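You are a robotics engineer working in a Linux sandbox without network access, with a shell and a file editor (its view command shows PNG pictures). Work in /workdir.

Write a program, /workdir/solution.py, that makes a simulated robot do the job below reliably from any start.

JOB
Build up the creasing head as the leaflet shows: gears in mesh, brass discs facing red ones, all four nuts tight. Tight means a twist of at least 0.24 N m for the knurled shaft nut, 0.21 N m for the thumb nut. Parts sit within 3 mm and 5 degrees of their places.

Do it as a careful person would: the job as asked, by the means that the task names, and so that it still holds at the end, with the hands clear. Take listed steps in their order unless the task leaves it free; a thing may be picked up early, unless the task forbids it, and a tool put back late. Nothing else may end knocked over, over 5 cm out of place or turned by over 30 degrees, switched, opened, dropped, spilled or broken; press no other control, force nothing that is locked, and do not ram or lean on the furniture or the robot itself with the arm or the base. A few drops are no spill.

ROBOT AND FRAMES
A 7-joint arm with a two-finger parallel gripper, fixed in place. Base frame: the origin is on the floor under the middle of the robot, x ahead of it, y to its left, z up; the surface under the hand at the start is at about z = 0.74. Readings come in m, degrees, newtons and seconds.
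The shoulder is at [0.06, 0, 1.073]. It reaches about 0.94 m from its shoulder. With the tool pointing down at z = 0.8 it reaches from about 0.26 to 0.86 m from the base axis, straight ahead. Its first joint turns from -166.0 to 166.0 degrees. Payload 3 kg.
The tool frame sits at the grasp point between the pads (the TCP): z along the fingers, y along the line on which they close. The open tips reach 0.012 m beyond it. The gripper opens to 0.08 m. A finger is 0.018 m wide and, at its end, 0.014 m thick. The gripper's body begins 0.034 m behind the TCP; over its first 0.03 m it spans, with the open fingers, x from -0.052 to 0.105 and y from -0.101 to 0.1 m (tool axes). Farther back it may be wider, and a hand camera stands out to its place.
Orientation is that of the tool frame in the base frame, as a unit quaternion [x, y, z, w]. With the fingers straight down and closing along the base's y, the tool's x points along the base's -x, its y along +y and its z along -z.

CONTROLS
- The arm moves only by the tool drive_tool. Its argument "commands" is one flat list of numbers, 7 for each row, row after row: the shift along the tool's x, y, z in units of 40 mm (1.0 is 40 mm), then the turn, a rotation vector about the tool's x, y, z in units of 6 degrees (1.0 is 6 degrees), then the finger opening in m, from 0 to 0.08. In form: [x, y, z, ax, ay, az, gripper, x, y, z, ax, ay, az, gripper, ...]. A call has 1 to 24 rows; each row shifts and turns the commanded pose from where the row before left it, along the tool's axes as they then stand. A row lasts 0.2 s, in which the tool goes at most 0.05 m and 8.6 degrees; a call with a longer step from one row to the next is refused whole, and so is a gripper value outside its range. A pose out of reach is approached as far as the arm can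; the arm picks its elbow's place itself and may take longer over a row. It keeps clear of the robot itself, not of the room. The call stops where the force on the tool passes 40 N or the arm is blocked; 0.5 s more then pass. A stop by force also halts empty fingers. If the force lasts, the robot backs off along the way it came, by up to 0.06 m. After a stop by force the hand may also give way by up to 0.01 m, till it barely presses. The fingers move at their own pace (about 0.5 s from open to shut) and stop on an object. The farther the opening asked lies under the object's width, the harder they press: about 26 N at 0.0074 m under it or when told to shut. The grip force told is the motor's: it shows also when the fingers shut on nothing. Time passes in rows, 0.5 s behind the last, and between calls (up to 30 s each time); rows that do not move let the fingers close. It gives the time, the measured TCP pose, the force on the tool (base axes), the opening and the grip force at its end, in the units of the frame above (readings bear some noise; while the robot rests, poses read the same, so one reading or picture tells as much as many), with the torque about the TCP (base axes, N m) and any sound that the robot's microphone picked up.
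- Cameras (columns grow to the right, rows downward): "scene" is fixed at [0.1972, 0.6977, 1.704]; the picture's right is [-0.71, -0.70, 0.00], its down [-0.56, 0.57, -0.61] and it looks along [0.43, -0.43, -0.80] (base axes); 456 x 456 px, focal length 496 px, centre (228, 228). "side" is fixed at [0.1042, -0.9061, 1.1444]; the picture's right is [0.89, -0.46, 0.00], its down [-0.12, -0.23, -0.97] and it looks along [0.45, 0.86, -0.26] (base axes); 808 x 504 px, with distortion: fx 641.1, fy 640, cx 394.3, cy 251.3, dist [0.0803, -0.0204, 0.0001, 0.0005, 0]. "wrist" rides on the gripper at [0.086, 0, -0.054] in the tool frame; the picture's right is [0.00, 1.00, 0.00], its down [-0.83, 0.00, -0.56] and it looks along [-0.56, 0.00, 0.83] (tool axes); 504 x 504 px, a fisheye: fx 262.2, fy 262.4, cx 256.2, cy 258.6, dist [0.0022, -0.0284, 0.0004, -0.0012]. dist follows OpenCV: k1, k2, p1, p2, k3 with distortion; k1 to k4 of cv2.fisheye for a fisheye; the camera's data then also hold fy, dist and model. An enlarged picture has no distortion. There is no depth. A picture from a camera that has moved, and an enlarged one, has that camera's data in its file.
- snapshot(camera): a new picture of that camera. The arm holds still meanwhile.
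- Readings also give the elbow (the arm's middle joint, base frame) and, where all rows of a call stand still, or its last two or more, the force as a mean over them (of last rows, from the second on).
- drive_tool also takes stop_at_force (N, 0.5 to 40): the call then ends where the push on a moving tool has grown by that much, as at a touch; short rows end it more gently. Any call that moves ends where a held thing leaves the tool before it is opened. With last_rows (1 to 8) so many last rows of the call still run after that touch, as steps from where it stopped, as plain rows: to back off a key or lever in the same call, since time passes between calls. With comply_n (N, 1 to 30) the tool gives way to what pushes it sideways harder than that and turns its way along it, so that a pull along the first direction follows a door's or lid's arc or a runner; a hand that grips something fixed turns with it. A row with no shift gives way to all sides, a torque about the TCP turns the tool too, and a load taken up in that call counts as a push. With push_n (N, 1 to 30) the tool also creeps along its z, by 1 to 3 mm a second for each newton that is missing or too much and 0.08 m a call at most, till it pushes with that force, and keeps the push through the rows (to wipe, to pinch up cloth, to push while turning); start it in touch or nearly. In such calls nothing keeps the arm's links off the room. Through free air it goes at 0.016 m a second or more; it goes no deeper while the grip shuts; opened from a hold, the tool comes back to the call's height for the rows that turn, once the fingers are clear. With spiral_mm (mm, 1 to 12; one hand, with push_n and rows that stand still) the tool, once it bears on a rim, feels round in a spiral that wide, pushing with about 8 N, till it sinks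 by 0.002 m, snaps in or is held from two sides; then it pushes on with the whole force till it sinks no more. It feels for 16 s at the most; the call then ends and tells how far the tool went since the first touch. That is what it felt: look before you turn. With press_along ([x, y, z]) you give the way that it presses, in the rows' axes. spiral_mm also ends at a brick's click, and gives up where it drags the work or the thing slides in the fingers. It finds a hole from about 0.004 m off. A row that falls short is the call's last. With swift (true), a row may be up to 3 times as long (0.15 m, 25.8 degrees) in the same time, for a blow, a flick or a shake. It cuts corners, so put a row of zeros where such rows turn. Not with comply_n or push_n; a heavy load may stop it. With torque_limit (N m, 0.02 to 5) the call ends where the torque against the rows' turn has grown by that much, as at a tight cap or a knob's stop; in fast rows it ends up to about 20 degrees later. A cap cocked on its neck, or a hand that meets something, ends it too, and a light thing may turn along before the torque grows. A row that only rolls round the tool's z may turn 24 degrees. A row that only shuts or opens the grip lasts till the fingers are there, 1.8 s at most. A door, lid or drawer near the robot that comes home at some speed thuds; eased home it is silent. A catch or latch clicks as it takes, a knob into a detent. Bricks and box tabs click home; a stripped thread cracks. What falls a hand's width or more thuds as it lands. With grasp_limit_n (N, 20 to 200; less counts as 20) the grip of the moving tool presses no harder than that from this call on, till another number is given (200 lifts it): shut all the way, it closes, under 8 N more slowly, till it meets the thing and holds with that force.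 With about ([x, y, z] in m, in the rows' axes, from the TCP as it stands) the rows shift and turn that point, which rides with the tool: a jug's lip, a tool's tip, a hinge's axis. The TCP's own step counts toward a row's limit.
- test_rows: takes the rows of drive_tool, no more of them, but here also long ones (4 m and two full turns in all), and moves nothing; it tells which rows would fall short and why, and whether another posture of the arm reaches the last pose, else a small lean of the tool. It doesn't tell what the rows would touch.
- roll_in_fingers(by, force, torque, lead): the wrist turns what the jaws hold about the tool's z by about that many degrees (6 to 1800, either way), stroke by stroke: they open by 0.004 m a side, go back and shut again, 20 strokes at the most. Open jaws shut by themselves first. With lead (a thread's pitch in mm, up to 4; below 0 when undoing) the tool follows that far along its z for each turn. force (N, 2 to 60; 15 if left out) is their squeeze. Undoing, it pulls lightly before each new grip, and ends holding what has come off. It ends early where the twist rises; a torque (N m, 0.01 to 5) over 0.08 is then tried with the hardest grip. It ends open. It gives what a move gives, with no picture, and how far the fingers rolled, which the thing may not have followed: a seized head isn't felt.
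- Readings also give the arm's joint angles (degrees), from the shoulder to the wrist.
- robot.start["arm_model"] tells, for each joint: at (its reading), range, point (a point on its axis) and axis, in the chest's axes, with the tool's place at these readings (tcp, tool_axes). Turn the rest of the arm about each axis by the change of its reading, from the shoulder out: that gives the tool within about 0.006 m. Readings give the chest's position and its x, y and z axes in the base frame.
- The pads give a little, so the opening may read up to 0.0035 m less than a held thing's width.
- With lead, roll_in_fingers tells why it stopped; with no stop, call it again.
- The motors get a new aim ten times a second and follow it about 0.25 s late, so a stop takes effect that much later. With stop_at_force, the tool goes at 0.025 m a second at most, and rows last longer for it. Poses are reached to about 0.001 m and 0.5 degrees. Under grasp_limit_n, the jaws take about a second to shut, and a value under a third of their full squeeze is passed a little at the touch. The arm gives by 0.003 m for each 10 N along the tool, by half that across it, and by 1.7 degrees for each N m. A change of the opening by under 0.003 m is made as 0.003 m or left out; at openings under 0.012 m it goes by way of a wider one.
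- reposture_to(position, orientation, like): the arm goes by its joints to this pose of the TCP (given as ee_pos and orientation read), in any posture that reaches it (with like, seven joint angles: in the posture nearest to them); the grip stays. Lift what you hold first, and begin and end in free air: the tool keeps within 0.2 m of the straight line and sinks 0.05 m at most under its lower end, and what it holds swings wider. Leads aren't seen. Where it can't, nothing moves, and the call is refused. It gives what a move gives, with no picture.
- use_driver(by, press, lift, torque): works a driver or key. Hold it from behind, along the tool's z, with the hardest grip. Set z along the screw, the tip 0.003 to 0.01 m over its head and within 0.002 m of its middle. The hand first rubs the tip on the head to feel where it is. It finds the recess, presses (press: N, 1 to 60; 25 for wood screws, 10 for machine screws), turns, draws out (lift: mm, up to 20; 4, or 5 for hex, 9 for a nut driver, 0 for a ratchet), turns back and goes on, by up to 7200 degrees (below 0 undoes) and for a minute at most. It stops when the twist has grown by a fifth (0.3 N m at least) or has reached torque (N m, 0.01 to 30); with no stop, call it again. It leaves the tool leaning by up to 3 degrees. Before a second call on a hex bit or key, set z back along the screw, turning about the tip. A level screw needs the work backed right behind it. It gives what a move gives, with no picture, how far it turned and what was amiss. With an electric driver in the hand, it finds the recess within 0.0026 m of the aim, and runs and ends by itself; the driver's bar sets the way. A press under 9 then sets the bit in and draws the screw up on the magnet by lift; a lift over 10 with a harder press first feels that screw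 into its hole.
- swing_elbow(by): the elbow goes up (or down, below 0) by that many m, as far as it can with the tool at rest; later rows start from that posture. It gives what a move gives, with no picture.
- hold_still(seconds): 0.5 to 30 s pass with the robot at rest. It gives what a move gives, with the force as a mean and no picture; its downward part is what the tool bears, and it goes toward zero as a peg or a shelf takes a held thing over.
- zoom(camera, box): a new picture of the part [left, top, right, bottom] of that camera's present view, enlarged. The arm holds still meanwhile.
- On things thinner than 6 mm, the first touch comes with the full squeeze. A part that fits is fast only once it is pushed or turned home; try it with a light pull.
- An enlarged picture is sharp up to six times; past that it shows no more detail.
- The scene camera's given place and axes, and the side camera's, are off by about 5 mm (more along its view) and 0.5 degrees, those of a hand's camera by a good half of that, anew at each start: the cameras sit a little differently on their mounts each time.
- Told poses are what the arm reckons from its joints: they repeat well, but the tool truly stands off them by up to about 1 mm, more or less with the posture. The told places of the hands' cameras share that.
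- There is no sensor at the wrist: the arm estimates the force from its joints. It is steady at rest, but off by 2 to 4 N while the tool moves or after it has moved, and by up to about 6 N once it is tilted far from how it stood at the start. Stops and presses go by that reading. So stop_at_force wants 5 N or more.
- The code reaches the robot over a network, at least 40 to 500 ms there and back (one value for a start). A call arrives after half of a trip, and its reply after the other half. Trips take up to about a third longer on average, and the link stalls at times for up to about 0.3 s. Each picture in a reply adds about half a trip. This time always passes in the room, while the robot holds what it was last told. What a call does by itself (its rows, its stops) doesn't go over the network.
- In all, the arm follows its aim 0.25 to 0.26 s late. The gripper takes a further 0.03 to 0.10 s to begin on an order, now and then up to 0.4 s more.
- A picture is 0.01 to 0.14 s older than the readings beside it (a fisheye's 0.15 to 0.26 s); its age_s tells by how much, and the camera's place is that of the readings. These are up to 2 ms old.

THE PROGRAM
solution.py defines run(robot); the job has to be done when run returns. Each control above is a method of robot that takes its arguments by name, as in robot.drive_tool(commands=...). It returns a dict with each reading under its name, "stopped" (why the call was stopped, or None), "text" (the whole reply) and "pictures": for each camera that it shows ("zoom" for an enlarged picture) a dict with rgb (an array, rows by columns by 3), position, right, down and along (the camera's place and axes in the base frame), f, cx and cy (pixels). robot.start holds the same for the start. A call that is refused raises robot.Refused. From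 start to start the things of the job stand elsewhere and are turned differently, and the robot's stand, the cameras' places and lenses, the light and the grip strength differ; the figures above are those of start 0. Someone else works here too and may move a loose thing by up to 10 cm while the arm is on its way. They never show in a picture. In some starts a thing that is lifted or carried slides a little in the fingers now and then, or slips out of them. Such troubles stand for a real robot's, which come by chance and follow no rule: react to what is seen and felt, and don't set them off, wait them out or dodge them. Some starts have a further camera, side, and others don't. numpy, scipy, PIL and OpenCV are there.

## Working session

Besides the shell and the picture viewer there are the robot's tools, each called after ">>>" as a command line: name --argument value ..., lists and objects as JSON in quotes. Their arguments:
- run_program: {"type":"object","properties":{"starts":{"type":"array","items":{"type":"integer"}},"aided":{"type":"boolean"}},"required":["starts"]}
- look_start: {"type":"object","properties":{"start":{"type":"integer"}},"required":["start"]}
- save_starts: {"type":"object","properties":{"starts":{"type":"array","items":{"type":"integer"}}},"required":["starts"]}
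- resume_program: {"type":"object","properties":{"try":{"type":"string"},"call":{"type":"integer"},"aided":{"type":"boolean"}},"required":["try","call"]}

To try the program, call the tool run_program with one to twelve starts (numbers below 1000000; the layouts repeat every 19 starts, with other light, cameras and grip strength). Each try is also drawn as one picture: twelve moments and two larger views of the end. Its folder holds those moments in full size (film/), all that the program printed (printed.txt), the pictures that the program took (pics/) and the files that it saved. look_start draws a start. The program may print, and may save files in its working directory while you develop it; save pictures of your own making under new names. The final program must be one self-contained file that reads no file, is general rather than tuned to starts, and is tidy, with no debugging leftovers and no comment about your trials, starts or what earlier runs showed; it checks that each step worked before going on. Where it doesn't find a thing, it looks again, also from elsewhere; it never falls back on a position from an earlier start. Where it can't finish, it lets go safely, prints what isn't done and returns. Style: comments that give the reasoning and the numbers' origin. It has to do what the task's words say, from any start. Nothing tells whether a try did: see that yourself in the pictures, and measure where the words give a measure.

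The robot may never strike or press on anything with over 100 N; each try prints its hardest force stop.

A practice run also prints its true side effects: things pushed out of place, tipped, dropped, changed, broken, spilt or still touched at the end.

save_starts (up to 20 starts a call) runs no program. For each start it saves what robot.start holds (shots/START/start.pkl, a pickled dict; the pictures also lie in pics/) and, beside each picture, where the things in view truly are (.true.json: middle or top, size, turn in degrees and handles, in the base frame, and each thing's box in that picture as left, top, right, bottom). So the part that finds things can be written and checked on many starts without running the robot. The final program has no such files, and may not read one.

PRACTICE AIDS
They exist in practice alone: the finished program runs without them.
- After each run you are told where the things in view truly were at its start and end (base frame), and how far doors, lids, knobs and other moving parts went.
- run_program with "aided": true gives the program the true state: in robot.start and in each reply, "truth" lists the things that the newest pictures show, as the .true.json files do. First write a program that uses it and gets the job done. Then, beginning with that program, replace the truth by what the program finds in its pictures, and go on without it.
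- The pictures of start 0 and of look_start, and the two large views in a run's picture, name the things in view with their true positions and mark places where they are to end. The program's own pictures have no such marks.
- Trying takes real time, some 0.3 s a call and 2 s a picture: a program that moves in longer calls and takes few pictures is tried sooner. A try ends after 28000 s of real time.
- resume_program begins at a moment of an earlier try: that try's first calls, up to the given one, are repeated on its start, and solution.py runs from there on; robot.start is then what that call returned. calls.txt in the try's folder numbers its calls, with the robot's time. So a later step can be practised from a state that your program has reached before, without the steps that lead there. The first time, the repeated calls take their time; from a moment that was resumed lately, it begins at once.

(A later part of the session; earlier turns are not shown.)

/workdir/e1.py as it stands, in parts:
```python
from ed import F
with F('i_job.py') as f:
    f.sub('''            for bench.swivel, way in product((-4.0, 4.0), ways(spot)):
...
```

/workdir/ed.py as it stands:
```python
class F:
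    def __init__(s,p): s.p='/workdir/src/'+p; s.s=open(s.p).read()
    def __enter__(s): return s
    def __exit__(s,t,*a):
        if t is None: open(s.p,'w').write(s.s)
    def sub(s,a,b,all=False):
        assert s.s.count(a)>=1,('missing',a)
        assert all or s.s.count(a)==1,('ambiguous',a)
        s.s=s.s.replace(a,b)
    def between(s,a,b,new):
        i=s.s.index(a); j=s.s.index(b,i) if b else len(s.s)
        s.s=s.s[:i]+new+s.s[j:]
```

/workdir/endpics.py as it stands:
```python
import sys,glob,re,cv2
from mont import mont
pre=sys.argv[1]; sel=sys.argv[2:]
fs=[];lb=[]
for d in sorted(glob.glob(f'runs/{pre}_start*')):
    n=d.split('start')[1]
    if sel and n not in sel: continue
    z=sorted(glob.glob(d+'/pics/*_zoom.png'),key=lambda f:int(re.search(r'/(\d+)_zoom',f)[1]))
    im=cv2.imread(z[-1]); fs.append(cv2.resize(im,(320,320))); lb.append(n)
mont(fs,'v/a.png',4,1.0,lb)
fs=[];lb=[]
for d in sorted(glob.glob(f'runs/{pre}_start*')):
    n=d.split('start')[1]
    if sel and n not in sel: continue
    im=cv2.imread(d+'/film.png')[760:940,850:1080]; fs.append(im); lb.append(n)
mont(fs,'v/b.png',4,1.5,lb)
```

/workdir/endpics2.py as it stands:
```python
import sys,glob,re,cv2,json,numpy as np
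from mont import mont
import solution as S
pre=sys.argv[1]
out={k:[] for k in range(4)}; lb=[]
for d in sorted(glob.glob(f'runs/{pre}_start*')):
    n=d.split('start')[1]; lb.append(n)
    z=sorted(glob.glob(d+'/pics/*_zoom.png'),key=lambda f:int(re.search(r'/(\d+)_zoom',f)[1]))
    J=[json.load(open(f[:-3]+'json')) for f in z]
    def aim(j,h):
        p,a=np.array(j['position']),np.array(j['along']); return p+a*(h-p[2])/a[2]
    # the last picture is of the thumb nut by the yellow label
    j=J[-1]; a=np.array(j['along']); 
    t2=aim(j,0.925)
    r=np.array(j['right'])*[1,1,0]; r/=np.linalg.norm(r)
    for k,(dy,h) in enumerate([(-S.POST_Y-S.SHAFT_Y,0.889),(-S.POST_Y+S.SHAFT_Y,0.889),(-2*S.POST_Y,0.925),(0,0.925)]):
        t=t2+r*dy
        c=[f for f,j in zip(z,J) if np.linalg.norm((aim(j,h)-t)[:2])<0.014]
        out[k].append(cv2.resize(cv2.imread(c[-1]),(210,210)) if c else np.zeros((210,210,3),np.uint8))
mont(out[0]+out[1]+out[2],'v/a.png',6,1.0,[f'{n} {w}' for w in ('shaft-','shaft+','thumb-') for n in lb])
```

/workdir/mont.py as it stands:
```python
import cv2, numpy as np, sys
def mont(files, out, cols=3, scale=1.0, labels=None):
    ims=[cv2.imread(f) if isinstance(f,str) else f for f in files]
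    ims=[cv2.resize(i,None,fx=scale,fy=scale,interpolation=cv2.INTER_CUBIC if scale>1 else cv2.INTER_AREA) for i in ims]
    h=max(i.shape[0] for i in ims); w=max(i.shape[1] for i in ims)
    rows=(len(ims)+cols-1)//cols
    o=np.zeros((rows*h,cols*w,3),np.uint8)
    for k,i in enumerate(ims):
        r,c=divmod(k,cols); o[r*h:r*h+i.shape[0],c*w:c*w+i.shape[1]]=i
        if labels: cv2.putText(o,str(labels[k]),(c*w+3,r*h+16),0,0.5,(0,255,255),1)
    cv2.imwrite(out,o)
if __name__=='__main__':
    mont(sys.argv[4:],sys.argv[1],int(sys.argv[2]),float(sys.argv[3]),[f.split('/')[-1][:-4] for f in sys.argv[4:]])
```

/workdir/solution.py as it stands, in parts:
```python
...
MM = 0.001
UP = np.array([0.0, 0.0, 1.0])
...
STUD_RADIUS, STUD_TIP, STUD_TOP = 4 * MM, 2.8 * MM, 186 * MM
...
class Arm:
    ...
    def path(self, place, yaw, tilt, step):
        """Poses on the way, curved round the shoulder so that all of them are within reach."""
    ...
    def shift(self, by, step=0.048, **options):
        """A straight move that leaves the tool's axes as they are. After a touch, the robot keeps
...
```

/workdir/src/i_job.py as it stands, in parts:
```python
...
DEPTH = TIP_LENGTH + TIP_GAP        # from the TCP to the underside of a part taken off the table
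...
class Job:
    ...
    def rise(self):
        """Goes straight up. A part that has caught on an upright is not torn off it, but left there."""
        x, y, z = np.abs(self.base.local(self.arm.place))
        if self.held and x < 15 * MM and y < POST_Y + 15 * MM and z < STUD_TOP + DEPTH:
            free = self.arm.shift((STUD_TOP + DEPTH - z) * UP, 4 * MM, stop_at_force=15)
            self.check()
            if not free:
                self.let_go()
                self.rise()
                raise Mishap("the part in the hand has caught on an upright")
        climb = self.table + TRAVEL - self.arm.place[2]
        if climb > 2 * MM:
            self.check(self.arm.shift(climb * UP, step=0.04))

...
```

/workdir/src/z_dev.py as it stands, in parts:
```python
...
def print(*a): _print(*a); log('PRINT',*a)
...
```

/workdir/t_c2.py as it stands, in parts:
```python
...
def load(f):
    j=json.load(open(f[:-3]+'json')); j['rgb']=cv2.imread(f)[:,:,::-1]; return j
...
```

```bash
cd /workdir; awk '$1>=842 && $1<=853' runs/052_start160/trace.txt | sed -E "s/\[[-0-9., ]{30,}\] (None|stopped)/\1/" | cut -c1-330; python3 - <<'EOF'
import pickle,numpy as np
L=pickle.load(open('/workdir/runs/052_start160/trace.pkl','rb'))
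for n,name,kw,rec,_ in L:
    if 844<=n<=852 and 'commands' in kw:
        c=np.array(kw['commands']).reshape(-1,7); print(n,len(c),(c[:,:3].sum(0)*40).round(1),c[-1,6])
EOF
```

```text
842 [975] drive_tool {'commands': 1} 1309.2 [0.6608, 0.2414, 0.9785] [0.999, 0.054, 0.001, -0.001] [-0.5, 0.9, 1.4] [-0.05, 0.13, -0.04] 0.0271 29.3 None {}
843 [977] drive_tool {'commands': 2} 1310.2 [0.6613, 0.2416, 0.9466] [0.999, 0.054, 0.0, -0.001] [-0.4, -0.6, 0.9] [0.07, 0.1, -0.07] 0.0271 30.1 None {}
844 [979] drive_tool {'commands': 8, 'stop_at_force': 7} 1312.5 [0.6611, 0.2419, 0.9391] [0.999, 0.054, 0.0, -0.001] [-0.2, -1.0, 1.1] [0.1, 0.03, 0.03] 0.0271 29.6 None {}
845 [980] drive_tool {'commands': 1} 1313.5 [0.6612, 0.2418, 0.9391] [0.999, 0.054, 0.0, -0.001] [0.0, -1.0, 1.2] [0.1, 0.05, 0.03] 0.0382 0.1 None {'mean force': [-0.18, -1.0, 1.25]}
846 [981] drive_tool {'commands': 1} 1314.6 [0.6612, 0.2416, 0.9393] [0.999, 0.053, -0.002, 0.001] [-1.0, -1.2, 0.8] [-0.02, -0.04, 0.04] 0.0269 29.8 None {'mean force': [-1.05, -1.31, 1.05]}
847 [983] drive_tool {'commands': 8, 'stop_at_force': 7} 1316.3 [0.6612, 0.2416, 0.9393] [0.999, 0.053, -0.002, 0.001] [-0.8, -1.1, 1.4] [-0.02, -0.07, 0.04] 0.0269 30.0 stopped in row 5: the force on the tool changed by as much as was asked; the commanded pose now lies on the row's line, as far along as the tool got {'stopped i
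848 [984] drive_tool {'commands': 1} 1317.1 [0.6612, 0.2416, 0.9393] [0.999, 0.054, -0.002, 0.001] [-0.7, -1.1, 1.0] [-0.02, -0.07, 0.04] 0.0269 29.9 None {}
849 [986] drive_tool {'commands': 9, 'stop_at_force': 7} 1318.9 [0.6612, 0.2416, 0.9393] [0.999, 0.054, -0.002, 0.001] [-0.4, -1.0, 1.3] [0.0, -0.09, 0.05] 0.0269 29.8 stopped in row 6: the force on the tool changed by as much as was asked; the commanded pose now lies on the row's line, as far along as the tool got {'stopped in 
850 [987] drive_tool {'commands': 1, 'stop_at_force': 15} 1319.7 [0.6612, 0.2416, 0.9393] [0.999, 0.054, -0.001, 0.001] [3.0, 1.0, -1.5] [0.0, -0.11, 0.04] 0.0269 30.2 None {}
851 [988] drive_tool {'commands': 1} 1320.7 [0.6587, 0.2415, 0.9462] [0.999, 0.053, -0.009, 0.001] [-2.1, 0.3, 2.6] [-0.02, -0.14, -0.09] 0.0 22.5 stopped in row 1: the force on the tool passed its limit at 40 N (the readings are from after the stop); the commanded pose is now the measured one {'stops so far': '1, the hardest at
852 [988] drive_tool {'commands': 1} 1321.8 [0.6588, 0.2414, 0.9436] [0.999, 0.053, -0.009, 0.002] [-1.7, -0.2, 2.9] [0.04, -0.12, -0.12] 0.038 0.1 None {'mean force': [-2.15, -0.33, 3.63], 'stops so far': '1, the hardest at 40 N'}
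853 [989] drive_tool {'commands': 1} 1322.6 [0.6583, 0.2413, 0.9764] [0.999, 0.053, -0.008, 0.001] [-1.7, 0.0, -0.1] [-0.05, -0.06, -0.19] 0.038 0.1 None {'stops so far': '1, the hardest at 40 N'}
844 8 [0.  0.  7.8] 0.0
845 1 [0. 0. 0.] 0.0378
846 1 [0. 0. 0.] 0.0
847 8 [0.  0.  7.8] 0.0
848 1 [-0.3  0.4  0. ] 0.0
849 9 [0.  0.  8.3] 0.0
850 1 [ 0.   0.  -1.6] 0.0
851 1 [  0.    0.  -38.2] 0.0
852 1 [0. 0. 0.] 0.0378
```

```bash
cd /workdir; cat > /tmp/e.py <<'EOF'
import sys; sys.path.insert(0,'/workdir')
from ed import F
with F('i_job.py') as f:
    f.sub('''            free = self.arm.shift((STUD_TOP + DEPTH - z) * UP, 4 * MM, stop_at_force=15)
''','''            # The arm gives by 4.5 mm under 15 N, so a catch shows within the 10 mm that are added.
            free = self.arm.shift((STUD_TOP + DEPTH + 10 * MM - z) * UP, 4 * MM, stop_at_force=15)
''')
EOF
python3 /tmp/e.py; cat src/[a-i]_*.py > solution.py; awk 'length>120' solution.py; python3 -m py_compile solution.py && python3 -c "import solution; print('ok')"; cp solution.py final_053.py; diff final_048.py solution.py
```

```text
ok
1312,1313c1312,1316
<         if self.held and self.arm.width < min(self.width / 2, 10 * MM):
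<             self.dropped, self.held, self.left_at = self.held, None, self.arm.place
---
>         # Fingers that lose a part over an upright shut on that, and stay up to 17 mm apart.
>         # But a part that was taken askew may turn in them, and then read as little as its height.
>         if self.held and self.arm.width < (0.7 * self.width if self.upright else min(self.width / 2, 10 * MM)):
>             self.dropped = self.held
>             self.let_go()
1319a1323,1332
>         """Goes straight up. A part that has caught on an upright is not torn off it, but left there."""
>         x, y, z = np.abs(self.base.local(self.arm.place))
>         if self.held and x < 15 * MM and y < POST_Y + 15 * MM and z < STUD_TOP + DEPTH:
>             # The arm gives by 4.5 mm under 15 N, so a catch shows within the 10 mm that are added.
>             free = self.arm.shift((STUD_TOP + DEPTH + 10 * MM - z) * UP, 4 * MM, stop_at_force=15)
>             self.check()
>             if not free:
>                 self.let_go()
>                 self.rise()
>                 raise Mishap("the part in the hand has caught on an upright")
1799c1812
<             self.check(arm.shift((above[2] - arm.place[2]) * UP, 0.01))
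---
>             self.rise()
```

>>> run_program --starts '[188,190,191,192,193,194,195,196,197,198,199,200]' --aided false

```text
start 188: the program ran to its end; ended at 1509 s after 1000 calls; force stops 0; side effects: none; picture: runs/053_start188/film.png
truly, at the start (base frame, m): drive gear middle [0.628, 0.231, 0.746], turned 79.0 degrees; short blue spacer middle [0.79, -0.389, 0.746], turned -149.0 degrees; brass creasing disc middle [0.478, 0.046, 0.747], turned 53.0 degrees; long yellow spacer middle [0.595, -0.321, 0.754], turned 15.0 degrees; brass creasing disc middle [0.538, 0.3, 0.747], turned 35.0 degrees; medium green spacer middle [0.893, -0.226, 0.75], turned 119.0 degrees; brass creasing disc middle [0.576, 0.099, 0.747], turned 136.0 degrees; drive gear middle [0.67, 0.107, 0.746], turned -82.0 degrees; short blue spacer middle [0.494, -0.232, 0.746], turned 90.0 degrees; red grooved disc middle [0.721, -0.506, 0.747], turned 86.0 degrees; long yellow spacer middle [0.743, 0.22, 0.754], turned 159.0 degrees; red grooved disc middle [0.638, -0.461, 0.747], turned 138.0 degrees; medium green spacer middle [0.629, 0.296, 0.75], turned -166.0 degrees; red grooved disc middle [0.705, -0.292, 0.747], turned -133.0 degrees; bridge bar middle [0.572, -0.075, 0.746], turned 85.0 degrees; knurled shaft nut middle [0.645, -0.378, 0.747], turned 174.0 degrees
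truly, at the end (base frame, m): drive gear middle [0.66, -0.125, 0.766], turned 79.0 degrees; brass creasing disc middle [0.66, -0.125, 0.791], turned 60.0 degrees; long yellow spacer middle [0.66, -0.175, 0.812], turned 16.0 degrees; brass creasing disc middle [0.66, -0.125, 0.867], turned 28.0 degrees; medium green spacer middle [0.66, -0.125, 0.85], turned 102.0 degrees; brass creasing disc middle [0.66, -0.125, 0.833], turned 126.0 degrees; drive gear middle [0.66, -0.175, 0.766], turned -89.0 degrees; short blue spacer middle [0.66, -0.175, 0.778], turned 94.0 degrees; red grooved disc middle [0.66, -0.175, 0.833], turned 105.0 degrees; long yellow spacer middle [0.66, -0.126, 0.812], turned 152.0 degrees; red grooved disc middle [0.66, -0.175, 0.791], turned 131.0 degrees; medium green spacer middle [0.66, -0.175, 0.85], turned -176.0 degrees; red grooved disc middle [0.66, -0.175, 0.867], turned -142.0 degrees; bridge bar middle [0.661, -0.15, 0.905], turned 90.0 degrees; knurled shaft nut middle [0.66, -0.175, 0.881], turned -173.0 degrees; knurled shaft nut middle [0.66, -0.125, 0.881], turned -134.0 degrees
Trying again: the red disc slipped out of the fingers.
Trying again: the shaft nut slipped out of the fingers.
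Trying again: the shaft nut slipped out of the fingers.
The creasing head is built up, and its four nuts are tight.

start 190: the program ran to its end; ended at 1329 s after 898 calls; force stops 0; side effects: none; picture: runs/053_start190/film.png
truly, at the start (base frame, m): drive gear middle [0.447, 0.356, 0.746], turned 47.0 degrees; short blue spacer middle [0.628, -0.256, 0.746], turned -30.0 degrees; brass creasing disc middle [0.493, 0.491, 0.747], turned -161.0 degrees; long yellow spacer middle [0.598, -0.153, 0.754], turned -48.0 degrees; brass creasing disc middle [0.633, 0.392, 0.747], turned -79.0 degrees; medium green spacer middle [0.56, -0.229, 0.75], turned -115.0 degrees; brass creasing disc middle [0.645, 0.288, 0.747], turned 107.0 degrees; drive gear middle [0.584, 0.173, 0.746], turned 38.0 degrees; short blue spacer middle [0.793, -0.018, 0.746], turned -140.0 degrees; red grooved disc middle [0.737, 0.089, 0.747], turned -109.0 degrees; long yellow spacer middle [0.685, -0.099, 0.754], turned 12.0 degrees; red grooved disc middle [0.873, 0.054, 0.747], turned -152.0 degrees; medium green spacer middle [0.734, 0.386, 0.75], turned -113.0 degrees; red grooved disc middle [0.843, -0.097, 0.747], turned 29.0 degrees; bridge bar middle [0.471, 0.045, 0.746], turned -4.0 degrees; knurled shaft nut middle [0.81, -0.331, 0.747], turned 18.0 degrees
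truly, at the end (base frame, m): drive gear middle [0.66, 0.075, 0.766], turned 52.0 degrees; short blue spacer middle [0.66, 0.025, 0.778], turned -25.0 degrees; brass creasing disc middle [0.66, 0.075, 0.867], turned -171.0 degrees; long yellow spacer middle [0.66, 0.025, 0.812], turned -58.0 degrees; brass creasing disc middle [0.66, 0.075, 0.833], turned -87.0 degrees; medium green spacer middle [0.66, 0.024, 0.85], turned -127.0 degrees; brass creasing disc middle [0.66, 0.075, 0.791], turned 105.0 degrees; drive gear middle [0.66, 0.025, 0.766], turned 9.0 degrees; short blue spacer middle [0.66, 0.075, 0.778], turned -163.0 degrees; red grooved disc middle [0.66, 0.025, 0.867], turned -121.0 degrees; long yellow spacer middle [0.66, 0.075, 0.812], turned -9.0 degrees; red grooved disc middle [0.66, 0.025, 0.833], turned -175.0 degrees; medium green spacer middle [0.66, 0.074, 0.85], turned -121.0 degrees; red grooved disc middle [0.66, 0.025, 0.791], turned 38.0 degrees; bridge bar middle [0.661, 0.05, 0.905], turned 90.0 degrees; knurled shaft nut middle [0.66, 0.075, 0.881], turned 40.0 degrees
The creasing head is built up, and its four nuts are tight.

start 191: the program ran to its end; ended at 1448 s after 963 calls; force stops 0; side effects: none; picture: runs/053_start191/film.png
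truly, at the start (base frame, m): drive gear middle [0.739, 0.246, 0.746], turned 169.0 degrees; short blue spacer middle [0.683, -0.176, 0.746], turned -97.0 degrees; brass creasing disc middle [0.784, 0.119, 0.747], turned -132.0 degrees; long yellow spacer middle [0.841, -0.032, 0.754], turned -84.0 degrees; brass creasing disc middle [0.575, 0.298, 0.747], turned -147.0 degrees; medium green spacer middle [0.809, 0.044, 0.75], turned 171.0 degrees; brass creasing disc middle [0.614, 0.128, 0.747], turned -146.0 degrees; drive gear middle [0.51, 0.154, 0.746], turned -99.0 degrees; short blue spacer middle [0.799, -0.19, 0.746], turned 101.0 degrees; red grooved disc middle [0.863, -0.226, 0.747], turned -85.0 degrees; long yellow spacer middle [0.543, 0.465, 0.754], turned -124.0 degrees; red grooved disc middle [0.459, -0.287, 0.747], turned -21.0 degrees; medium green spacer middle [0.741, 0.38, 0.75], turned 135.0 degrees; red grooved disc middle [0.571, -0.076, 0.747], turned 51.0 degrees; bridge bar middle [0.488, 0.036, 0.746], turned -173.0 degrees; knurled shaft nut middle [0.401, -0.133, 0.747], turned -40.0 degrees
truly, at the end (base frame, m): drive gear middle [0.71, 0.025, 0.766], turned 177.0 degrees; short blue spacer middle [0.71, -0.025, 0.778], turned -98.0 degrees; brass creasing disc middle [0.71, 0.025, 0.867], turned -140.0 degrees; long yellow spacer middle [0.71, -0.026, 0.812], turned -73.0 degrees; brass creasing disc middle [0.71, 0.025, 0.833], turned -154.0 degrees; medium green spacer middle [0.71, 0.025, 0.85], turned 165.0 degrees; brass creasing disc middle [0.71, 0.025, 0.791], turned -163.0 degrees; drive gear middle [0.71, -0.025, 0.766], turned -117.0 degrees; short blue spacer middle [0.71, 0.025, 0.778], turned 100.0 degrees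; red grooved disc middle [0.71, -0.025, 0.867], turned -92.0 degrees; long yellow spacer middle [0.71, 0.025, 0.812], turned -139.0 degrees; red grooved disc middle [0.71, -0.025, 0.833], turned -27.0 degrees; medium green spacer middle [0.71, -0.025, 0.85], turned 137.0 degrees; red grooved disc middle [0.71, -0.026, 0.791], turned 56.0 degrees; bridge bar middle [0.71, 0.0, 0.905], turned -90.0 degrees; knurled shaft nut middle [0.71, -0.025, 0.881], turned -19.0 degrees
Trying again: the shaft nut is no longer where it was seen.
The creasing head is built up, and its four nuts are tight.

start 192: the program ran to its end; ended at 1619 s after 896 calls; force stops 0; side effects: none; picture: runs/053_start192/film.png
truly, at the start (base frame, m): drive gear middle [0.453, 0.247, 0.746], turned -174.0 degrees; short blue spacer middle [0.819, -0.321, 0.746], turned 29.0 degrees; brass creasing disc middle [0.753, -0.176, 0.747], turned 118.0 degrees; long yellow spacer middle [0.582, -0.234, 0.754], turned 172.0 degrees; brass creasing disc middle [0.642, 0.121, 0.747], turned 115.0 degrees; medium green spacer middle [0.741, -0.533, 0.75], turned 77.0 degrees; brass creasing disc middle [0.385, 0.154, 0.747], turned -23.0 degrees; drive gear middle [0.502, -0.031, 0.746], turned 147.0 degrees; short blue spacer middle [0.456, -0.291, 0.746], turned -96.0 degrees; red grooved disc middle [0.551, -0.336, 0.747], turned -133.0 degrees; long yellow spacer middle [0.779, -0.009, 0.754], turned 35.0 degrees; red grooved disc middle [0.662, -0.51, 0.747], turned 125.0 degrees; medium green spacer middle [0.559, 0.134, 0.75], turned -85.0 degrees; red grooved disc middle [0.41, -0.629, 0.747], turned 157.0 degrees; bridge bar middle [0.442, -0.175, 0.746],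 turned -27.0 degrees; knurled shaft nut middle [0.845, -0.243, 0.747], turned 174.0 degrees
truly, at the end (base frame, m): drive gear middle [0.66, -0.175, 0.766], turned -171.0 degrees; short blue spacer middle [0.66, -0.175, 0.778], turned 24.0 degrees; brass creasing disc middle [0.66, -0.175, 0.867], turned 110.0 degrees; long yellow spacer middle [0.66, -0.175, 0.812], turned 163.0 degrees; brass creasing disc middle [0.66, -0.175, 0.791], turned 112.0 degrees; medium green spacer middle [0.66, -0.175, 0.85], turned 70.0 degrees; brass creasing disc middle [0.66, -0.175, 0.833], turned -30.0 degrees; drive gear middle [0.66, -0.225, 0.766], turned 144.0 degrees; short blue spacer middle [0.66, -0.225, 0.778], turned -106.0 degrees; red grooved disc middle [0.66, -0.225, 0.791], turned -128.0 degrees; long yellow spacer middle [0.66, -0.225, 0.812], turned 23.0 degrees; red grooved disc middle [0.66, -0.225, 0.833], turned 114.0 degrees; medium green spacer middle [0.66, -0.225, 0.85], turned -89.0 degrees; red grooved disc middle [0.66, -0.225, 0.867], turned 152.0 degrees; bridge bar middle [0.66, -0.2, 0.905], turned 90.0 degrees; knurled shaft nut middle [0.66, -0.175, 0.881], turned -157.0 degrees
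The creasing head is built up, and its four nuts are tight.

start 193: the program ran to its end; ended at 1390 s after 903 calls; force stops 0; side effects: none; picture: runs/053_start193/film.png
truly, at the start (base frame, m): drive gear middle [0.538, 0.327, 0.746], turned -125.0 degrees; short blue spacer middle [0.867, -0.227, 0.746], turned 5.0 degrees; brass creasing disc middle [0.711, 0.327, 0.747], turned -129.0 degrees; long yellow spacer middle [0.594, -0.087, 0.754], turned 65.0 degrees; brass creasing disc middle [0.552, 0.226, 0.747], turned -8.0 degrees; medium green spacer middle [0.623, -0.303, 0.75], turned -132.0 degrees; brass creasing disc middle [0.502, 0.547, 0.747], turned 66.0 degrees; drive gear middle [0.544, 0.463, 0.746], turned 26.0 degrees; short blue spacer middle [0.551, 0.136, 0.746], turned 34.0 degrees; red grooved disc middle [0.56, 0.057, 0.747], turned -174.0 degrees; long yellow spacer middle [0.746, 0.072, 0.754], turned -163.0 degrees; red grooved disc middle [0.839, 0.078, 0.747], turned -73.0 degrees; medium green spacer middle [0.646, 0.596, 0.75], turned -78.0 degrees; red grooved disc middle [0.416, -0.116, 0.747], turned -6.0 degrees; bridge bar middle [0.451, 0.037, 0.746], turned 79.0 degrees; knurled shaft nut middle [0.657, -0.17, 0.747], turned 110.0 degrees
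truly, at the end (base frame, m): drive gear middle [0.66, 0.125, 0.766], turned -123.0 degrees; short blue spacer middle [0.66, 0.175, 0.778], turned -13.0 degrees; brass creasing disc middle [0.66, 0.175, 0.867], turned -140.0 degrees; long yellow spacer middle [0.66, 0.125, 0.812], turned 60.0 degrees; brass creasing disc middle [0.66, 0.175, 0.791], turned -50.0 degrees; medium green spacer middle [0.66, 0.125, 0.85], turned -138.0 degrees; brass creasing disc middle [0.66, 0.175, 0.833], turned 57.0 degrees; drive gear middle [0.66, 0.175, 0.766], turned 21.0 degrees; short blue spacer middle [0.66, 0.125, 0.778], turned 67.0 degrees; red grooved disc middle [0.66, 0.125, 0.791], turned -139.0 degrees; long yellow spacer middle [0.66, 0.175, 0.812], turned -170.0 degrees; red grooved disc middle [0.66, 0.125, 0.833], turned -76.0 degrees; medium green spacer middle [0.66, 0.175, 0.85], turned -88.0 degrees; red grooved disc middle [0.66, 0.125, 0.867], turned -13.0 degrees; bridge bar middle [0.66, 0.149, 0.905], turned 90.0 degrees; knurled shaft nut middle [0.66, 0.125, 0.881], turned 119.0 degrees
The creasing head is built up, and its four nuts are tight.

start 194: the program ran to its end; ended at 1563 s after 970 calls; force stops 0; side effects: none; picture: runs/053_start194/film.png
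truly, at the start (base frame, m): drive gear middle [0.521, 0.318, 0.746], turned -94.0 degrees; short blue spacer middle [0.54, -0.305, 0.746], turned -95.0 degrees; brass creasing disc middle [0.64, 0.444, 0.747], turned 157.0 degrees; long yellow spacer middle [0.593, 0.055, 0.754], turned -169.0 degrees; brass creasing disc middle [0.722, 0.289, 0.747], turned 168.0 degrees; medium green spacer middle [0.387, -0.347, 0.75], turned 96.0 degrees; brass creasing disc middle [0.61, 0.322, 0.747], turned -121.0 degrees; drive gear middle [0.379, 0.326, 0.746], turned -79.0 degrees; short blue spacer middle [0.777, -0.069, 0.746], turned 10.0 degrees; red grooved disc middle [0.821, -0.247, 0.747], turned 96.0 degrees; long yellow spacer middle [0.751, 0.367, 0.754], turned 4.0 degrees; red grooved disc middle [0.398, -0.217, 0.747], turned 56.0 degrees; medium green spacer middle [0.712, 0.476, 0.75], turned -109.0 degrees; red grooved disc middle [0.687, -0.305, 0.747], turned -81.0 degrees; bridge bar middle [0.521, 0.064, 0.746], turned 97.0 degrees; knurled shaft nut middle [0.728, -0.003, 0.747], turned 171.0 degrees
truly, at the end (base frame, m): drive gear middle [0.66, 0.025, 0.766], turned -103.0 degrees; short blue spacer middle [0.66, 0.025, 0.778], turned -109.0 degrees; brass creasing disc middle [0.66, 0.075, 0.867], turned 152.0 degrees; long yellow spacer middle [0.66, 0.075, 0.812], turned -168.0 degrees; brass creasing disc middle [0.66, 0.075, 0.833], turned 162.0 degrees; medium green spacer middle [0.66, 0.025, 0.85], turned 88.0 degrees; brass creasing disc middle [0.66, 0.075, 0.791], turned -123.0 degrees; drive gear middle [0.66, 0.075, 0.766], turned -71.0 degrees; short blue spacer middle [0.66, 0.075, 0.778], turned 0.0 degrees; red grooved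 disc middle [0.66, 0.025, 0.833], turned 98.0 degrees; long yellow spacer middle [0.66, 0.025, 0.812], turned 39.0 degrees; red grooved disc middle [0.66, 0.025, 0.791], turned 43.0 degrees; medium green spacer middle [0.66, 0.075, 0.85], turned -111.0 degrees; red grooved disc middle [0.66, 0.025, 0.867], turned -135.0 degrees; bridge bar middle [0.66, 0.049, 0.905], turned -90.0 degrees; knurled shaft nut middle [0.66, 0.075, 0.881], turned -171.0 degrees
Trying again: the red disc slipped out of the fingers.
Trying again: the long yellow spacer slipped out of the fingers.
Trying again: the red disc slipped out of the fingers.
The creasing head is built up, and its four nuts are tight.

start 195: the program ran to its end; ended at 1474 s after 924 calls; force stops 0; side effects: none; picture: runs/053_start195/film.png
truly, at the start (base frame, m): drive gear middle [0.496, 0.221, 0.746], turned -43.0 degrees; short blue spacer middle [0.613, -0.273, 0.746], turned -51.0 degrees; brass creasing disc middle [0.729, 0.385, 0.747], turned 44.0 degrees; long yellow spacer middle [0.474, 0.133, 0.754], turned 111.0 degrees; brass creasing disc middle [0.621, 0.453, 0.747], turned 81.0 degrees; medium green spacer middle [0.498, 0.053, 0.75], turned 121.0 degrees; brass creasing disc middle [0.524, 0.507, 0.747], turned -155.0 degrees; drive gear middle [0.638, 0.26, 0.746], turned -83.0 degrees; short blue spacer middle [0.747, -0.034, 0.746], turned 87.0 degrees; red grooved disc middle [0.717, -0.272, 0.747], turned 138.0 degrees; long yellow spacer middle [0.797, 0.195, 0.754], turned -75.0 degrees; red grooved disc middle [0.557, -0.39, 0.747], turned 142.0 degrees; medium green spacer middle [0.716, 0.488, 0.75], turned -176.0 degrees; red grooved disc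 middle [0.659, -0.126, 0.747], turned 12.0 degrees; bridge bar middle [0.639, 0.093, 0.746], turned -93.0 degrees; knurled shaft nut middle [0.895, -0.209, 0.747], turned -88.0 degrees
truly, at the end (base frame, m): drive gear middle [0.71, 0.075, 0.766], turned -47.0 degrees; short blue spacer middle [0.71, 0.075, 0.778], turned -33.0 degrees; brass creasing disc middle [0.71, 0.125, 0.791], turned 44.0 degrees; long yellow spacer middle [0.71, 0.075, 0.812], turned 102.0 degrees; brass creasing disc middle [0.71, 0.125, 0.833], turned 71.0 degrees; medium green spacer middle [0.71, 0.075, 0.85], turned 115.0 degrees; brass creasing disc middle [0.71, 0.125, 0.867], turned -166.0 degrees; drive gear middle [0.71, 0.125, 0.766], turned -90.0 degrees; short blue spacer middle [0.71, 0.125, 0.778], turned 57.0 degrees; red grooved disc middle [0.71, 0.075, 0.833], turned 143.0 degrees; long yellow spacer middle [0.71, 0.125, 0.812], turned -80.0 degrees; red grooved disc middle [0.71, 0.075, 0.867], turned 135.0 degrees; medium green spacer middle [0.71, 0.125, 0.85], turned 175.0 degrees; red grooved disc middle [0.71, 0.075, 0.791], turned 9.0 degrees; bridge bar middle [0.71, 0.1, 0.905], turned -90.0 degrees; knurled shaft nut middle [0.71, 0.125, 0.881], turned 36.0 degrees
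Trying again: the fingers did not get round the short blue spacer.
Trying again: the shaft nut slipped out of the fingers.
Trying again: the shaft nut slipped out of the fingers.
The creasing head is built up, and its four nuts are tight.

start 196: the program ran to its end; ended at 1573 s after 970 calls; force stops 0; side effects: none; picture: runs/053_start196/film.png
truly, at the start (base frame, m): drive gear middle [0.503, -0.004, 0.746], turned 13.0 degrees; short blue spacer middle [0.474, -0.124, 0.746], turned -159.0 degrees; brass creasing disc middle [0.673, 0.223, 0.747], turned 17.0 degrees; long yellow spacer middle [0.459, -0.335, 0.754], turned -140.0 degrees; brass creasing disc middle [0.641, 0.494, 0.747], turned 45.0 degrees; medium green spacer middle [0.857, -0.104, 0.75], turned 138.0 degrees; brass creasing disc middle [0.618, 0.35, 0.747], turned 84.0 degrees; drive gear middle [0.559, 0.184, 0.746], turned -102.0 degrees; short blue spacer middle [0.797, -0.1, 0.746], turned 118.0 degrees; red grooved disc middle [0.801, -0.028, 0.747], turned 91.0 degrees; long yellow spacer middle [0.815, 0.426, 0.754], turned -178.0 degrees; red grooved disc middle [0.705, -0.27, 0.747], turned 88.0 degrees; medium green spacer middle [0.777, 0.144, 0.75], turned -136.0 degrees; red grooved disc middle [0.594, -0.409, 0.747], turned -154.0 degrees; bridge bar middle [0.604, 0.024, 0.746], turned -81.0 degrees; knurled shaft nut middle [0.647, -0.175, 0.747], turned -38.0 degrees
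truly, at the end (base frame, m): drive gear middle [0.71, -0.025, 0.766], turned -8.0 degrees; short blue spacer middle [0.71, -0.025, 0.778], turned -159.0 degrees; brass creasing disc middle [0.71, 0.025, 0.791], turned 28.0 degrees; long yellow spacer middle [0.71, -0.026, 0.812], turned -145.0 degrees; brass creasing disc middle [0.71, 0.025, 0.867], turned 39.0 degrees; medium green spacer middle [0.71, -0.025, 0.85], turned 133.0 degrees; brass creasing disc middle [0.71, 0.025, 0.833], turned 76.0 degrees; drive gear middle [0.71, 0.025, 0.766], turned -93.0 degrees; short blue spacer middle [0.71, 0.024, 0.778], turned 106.0 degrees; red grooved disc middle [0.71, -0.025, 0.867], turned 84.0 degrees; long yellow spacer middle [0.71, 0.025, 0.812], turned 174.0 degrees; red grooved disc middle [0.71, -0.025, 0.791], turned 85.0 degrees; medium green spacer middle [0.71, 0.025, 0.85], turned -140.0 degrees; red grooved disc middle [0.71, -0.025, 0.833], turned -158.0 degrees; bridge bar middle [0.71, 0.0, 0.905], turned -90.0 degrees; knurled shaft nut middle [0.71, -0.025, 0.881], turned -23.0 degrees
Trying again: the short blue spacer is no longer where it was seen.
The creasing head is built up, and its four nuts are tight.

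start 197: the program ran to its end; ended at 1650 s after 930 calls; force stops 0; side effects: none; picture: runs/053_start197/film.png
truly, at the start (base frame, m): drive gear middle [0.519, 0.346, 0.746], turned -38.0 degrees; short blue spacer middle [0.704, -0.284, 0.746], turned 88.0 degrees; brass creasing disc middle [0.746, 0.251, 0.747], turned 36.0 degrees; long yellow spacer middle [0.768, 0.185, 0.754], turned 2.0 degrees; brass creasing disc middle [0.551, 0.465, 0.747], turned -136.0 degrees; medium green spacer middle [0.425, -0.178, 0.75], turned -126.0 degrees; brass creasing disc middle [0.573, 0.197, 0.747], turned -35.0 degrees; drive gear middle [0.73, 0.541, 0.746], turned 158.0 degrees; short blue spacer middle [0.696, -0.127, 0.746], turned -81.0 degrees; red grooved disc middle [0.547, -0.145, 0.747], turned 59.0 degrees; long yellow spacer middle [0.745, 0.34, 0.754], turned 93.0 degrees; red grooved disc middle [0.571, -0.228, 0.747], turned 41.0 degrees; medium green spacer middle [0.679, 0.282, 0.75], turned -113.0 degrees; red grooved disc middle [0.815, -0.206, 0.747], turned -71.0 degrees; bridge bar middle [0.489, -0.03, 0.746], turned -29.0 degrees; knurled shaft nut middle [0.749, -0.124, 0.747], turned 82.0 degrees
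truly, at the end (base frame, m): drive gear middle [0.66, 0.025, 0.766], turned -32.0 degrees; short blue spacer middle [0.66, 0.025, 0.778], turned 70.0 degrees; brass creasing disc middle [0.66, 0.075, 0.833], turned 30.0 degrees; long yellow spacer middle [0.66, 0.075, 0.812], turned -11.0 degrees; brass creasing disc middle [0.66, 0.075, 0.867], turned -146.0 degrees; medium green spacer middle [0.66, 0.075, 0.85], turned -142.0 degrees; brass creasing disc middle [0.66, 0.075, 0.791], turned -39.0 degrees; drive gear middle [0.66, 0.075, 0.766], turned 166.0 degrees; short blue spacer middle [0.66, 0.075, 0.778], turned -84.0 degrees; red grooved disc middle [0.66, 0.024, 0.791], turned 58.0 degrees; long yellow spacer middle [0.66, 0.025, 0.812], turned 105.0 degrees; red grooved disc middle [0.66, 0.025, 0.833], turned 40.0 degrees; medium green spacer middle [0.66, 0.025, 0.85], turned -116.0 degrees; red grooved disc middle [0.66, 0.025, 0.867], turned -75.0 degrees; bridge bar middle [0.66, 0.049, 0.905], turned 90.0 degrees; knurled shaft nut middle [0.66, 0.075, 0.881], turned 108.0 degrees
The creasing head is built up, and its four nuts are tight.

start 198: the program ran to its end; ended at 1362 s after 910 calls; force stops 0; side effects: none; picture: runs/053_start198/film.png
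truly, at the start (base frame, m): drive gear middle [0.824, 0.151, 0.746], turned -37.0 degrees; short blue spacer middle [0.55, -0.235, 0.746], turned -11.0 degrees; brass creasing disc middle [0.623, 0.472, 0.747], turned -93.0 degrees; long yellow spacer middle [0.675, -0.238, 0.754], turned 111.0 degrees; brass creasing disc middle [0.357, 0.31, 0.747], turned 102.0 degrees; medium green spacer middle [0.586, 0.128, 0.75], turned 134.0 degrees; brass creasing disc middle [0.41, 0.544, 0.747], turned 121.0 degrees; drive gear middle [0.571, 0.374, 0.746], turned -138.0 degrees; short blue spacer middle [0.916, -0.012, 0.746], turned 88.0 degrees; red grooved disc middle [0.556, -0.344, 0.747], turned 150.0 degrees; long yellow spacer middle [0.772, 0.275, 0.754], turned 168.0 degrees; red grooved disc middle [0.475, -0.218, 0.747], turned 34.0 degrees; medium green spacer middle [0.746, 0.518, 0.75], turned 140.0 degrees; red grooved disc middle [0.704, -0.108, 0.747], turned 30.0 degrees; bridge bar middle [0.49, 0.04, 0.746], turned 83.0 degrees; knurled shaft nut middle [0.631, -0.07, 0.747], turned 79.0 degrees
truly, at the end (base frame, m): drive gear middle [0.66, 0.175, 0.766], turned -34.0 degrees; short blue spacer middle [0.66, 0.125, 0.778], turned -14.0 degrees; brass creasing disc middle [0.66, 0.175, 0.833], turned -98.0 degrees; long yellow spacer middle [0.66, 0.125, 0.812], turned 104.0 degrees; brass creasing disc middle [0.66, 0.175, 0.791], turned 98.0 degrees; medium green spacer middle [0.66, 0.175, 0.85], turned 126.0 degrees; brass creasing disc middle [0.66, 0.175, 0.867], turned 114.0 degrees; drive gear middle [0.66, 0.125, 0.766], turned -138.0 degrees; short blue spacer middle [0.66, 0.174, 0.778], turned 107.0 degrees; red grooved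 disc middle [0.66, 0.125, 0.867], turned 139.0 degrees; long yellow spacer middle [0.66, 0.175, 0.812], turned 162.0 degrees; red grooved disc middle [0.66, 0.125, 0.833], turned 26.0 degrees; medium green spacer middle [0.66, 0.125, 0.85], turned 116.0 degrees; red grooved disc middle [0.66, 0.125, 0.791], turned 26.0 degrees; bridge bar middle [0.661, 0.15, 0.905], turned 90.0 degrees; knurled shaft nut middle [0.66, 0.175, 0.881], turned 103.0 degrees
The creasing head is built up, and its four nuts are tight.

start 199: the program ran to its end; ended at 1456 s after 957 calls; force stops 0; side effects: none; picture: runs/053_start199/film.png
truly, at the start (base frame, m): drive gear middle [0.39, 0.315, 0.746], turned 41.0 degrees; short blue spacer middle [0.549, -0.097, 0.746], turned 70.0 degrees; brass creasing disc middle [0.774, 0.471, 0.747], turned 150.0 degrees; long yellow spacer middle [0.591, 0.018, 0.754], turned 153.0 degrees; brass creasing disc middle [0.662, 0.419, 0.747], turned -57.0 degrees; medium green spacer middle [0.655, -0.09, 0.75], turned 147.0 degrees; brass creasing disc middle [0.57, 0.524, 0.747], turned -175.0 degrees; drive gear middle [0.814, 0.238, 0.746], turned -47.0 degrees; short blue spacer middle [0.861, -0.225, 0.746], turned -74.0 degrees; red grooved disc middle [0.663, -0.342, 0.747], turned -143.0 degrees; long yellow spacer middle [0.519, 0.322, 0.754], turned -109.0 degrees; red grooved disc middle [0.534, -0.21, 0.747], turned 87.0 degrees; medium green spacer middle [0.788, 0.15, 0.75], turned -21.0 degrees; red grooved disc middle [0.759, -0.089, 0.747], turned -116.0 degrees; bridge bar middle [0.509, 0.097, 0.746], turned -172.0 degrees; knurled shaft nut middle [0.854, -0.053, 0.747], turned -114.0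 degrees
truly, at the end (base frame, m): drive gear middle [0.71, 0.074, 0.766], turned 37.0 degrees; short blue spacer middle [0.71, 0.075, 0.778], turned 68.0 degrees; brass creasing disc middle [0.71, 0.125, 0.867], turned -175.0 degrees; long yellow spacer middle [0.71, 0.125, 0.812], turned 102.0 degrees; brass creasing disc middle [0.71, 0.125, 0.791], turned -64.0 degrees; medium green spacer middle [0.71, 0.074, 0.85], turned 141.0 degrees; brass creasing disc middle [0.71, 0.125, 0.833], turned -176.0 degrees; drive gear middle [0.71, 0.125, 0.766], turned -49.0 degrees; short blue spacer middle [0.71, 0.125, 0.778], turned -76.0 degrees; red grooved disc middle [0.71, 0.075, 0.833], turned -145.0 degrees; long yellow spacer middle [0.71, 0.075, 0.812], turned -107.0 degrees; red grooved disc middle [0.71, 0.075, 0.791], turned 85.0 degrees; medium green spacer middle [0.71, 0.125, 0.85], turned -48.0 degrees; red grooved disc middle [0.71, 0.075, 0.867], turned -118.0 degrees; bridge bar middle [0.71, 0.1, 0.905], turned -90.0 degrees; knurled shaft nut middle [0.71, 0.125, 0.881], turned -84.0 degrees
Trying again: the drive gear is no longer where it was seen.
Trying again: the long yellow spacer slipped out of the fingers.
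Trying again: the long yellow spacer cannot be made out from close by.
Trying again: the long yellow spacer has slid in the fingers.
Trying again: the brass disc slipped out of the fingers.
The creasing head is built up, and its four nuts are tight.

start 200: the program ran to its end; ended at 1446 s after 961 calls; force stops 0; side effects: none; picture: runs/053_start200/film.png
truly, at the start (base frame, m): drive gear middle [0.713, 0.367, 0.746], turned 153.0 degrees; short blue spacer middle [0.561, -0.289, 0.746], turned 105.0 degrees; brass creasing disc middle [0.637, 0.088, 0.747], turned -82.0 degrees; long yellow spacer middle [0.722, -0.251, 0.754], turned -134.0 degrees; brass creasing disc middle [0.431, 0.166, 0.747], turned -43.0 degrees; medium green spacer middle [0.573, -0.346, 0.75], turned -14.0 degrees; brass creasing disc middle [0.822, 0.102, 0.747], turned -145.0 degrees; drive gear middle [0.6, -0.113, 0.746], turned 64.0 degrees; short blue spacer middle [0.746, -0.512, 0.746], turned -76.0 degrees; red grooved disc middle [0.657, -0.394, 0.747], turned -111.0 degrees; long yellow spacer middle [0.747, 0.144, 0.754], turned 64.0 degrees; red grooved disc middle [0.854, -0.162, 0.747], turned 67.0 degrees; medium green spacer middle [0.842, 0.361, 0.75], turned 10.0 degrees; red grooved disc middle [0.64, -0.25, 0.747], turned -18.0 degrees; bridge bar middle [0.498, -0.133, 0.746], turned 84.0 degrees; knurled shaft nut middle [0.82, -0.25, 0.747], turned -94.0 degrees
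truly, at the end (base frame, m): drive gear middle [0.71, -0.075, 0.766], turned 160.0 degrees; short blue spacer middle [0.71, -0.125, 0.778], turned 95.0 degrees; brass creasing disc middle [0.71, -0.075, 0.791], turned -85.0 degrees; long yellow spacer middle [0.71, -0.075, 0.812], turned -139.0 degrees; brass creasing disc middle [0.71, -0.075, 0.867], turned -51.0 degrees; medium green spacer middle [0.71, -0.125, 0.85], turned -20.0 degrees; brass creasing disc middle [0.71, -0.075, 0.833], turned -152.0 degrees; drive gear middle [0.71, -0.126, 0.766], turned 100.0 degrees; short blue spacer middle [0.71, -0.075, 0.778], turned -89.0 degrees; red grooved disc middle [0.71, -0.126, 0.867], turned -117.0 degrees; long yellow spacer middle [0.71, -0.125, 0.812], turned 61.0 degrees; red grooved disc middle [0.71, -0.125, 0.833], turned 49.0 degrees; medium green spacer middle [0.71, -0.075, 0.85], turned 1.0 degrees; red grooved disc middle [0.71, -0.125, 0.791], turned 3.0 degrees; bridge bar middle [0.71, -0.1, 0.905], turned -90.0 degrees; knurled shaft nut middle [0.71, -0.075, 0.881], turned -70.0 degrees
Trying again: the red disc slipped out of the fingers.
The creasing head is built up, and its four nuts are tight.
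```

```bash
cd /workdir; python3 endpics.py 053; cp v/a.png v/last_thumb.png; python3 endpics2.py 053; python3 - <<'EOF'
import cv2,numpy as np
a=cv2.imread('/workdir/v/a.png'); t=cv2.imread('/workdir/v/last_thumb.png')
tiles=[cv2.resize(t[r*320:(r+1)*320,c*320:(c+1)*320],(210,210),interpolation=cv2.INTER_AREA) for r in range(3) for c in range(4)]
b=np.vstack([np.hstack(tiles[:6]),np.hstack(tiles[6:])])
cv2.imwrite('/workdir/v/c.png',cv2.resize(np.vstack([a,b]),None,fx=0.8,fy=0.8,interpolation=cv2.INTER_AREA))
EOF
cmp solution.py final_053.py && echo same
```

```text
same
```

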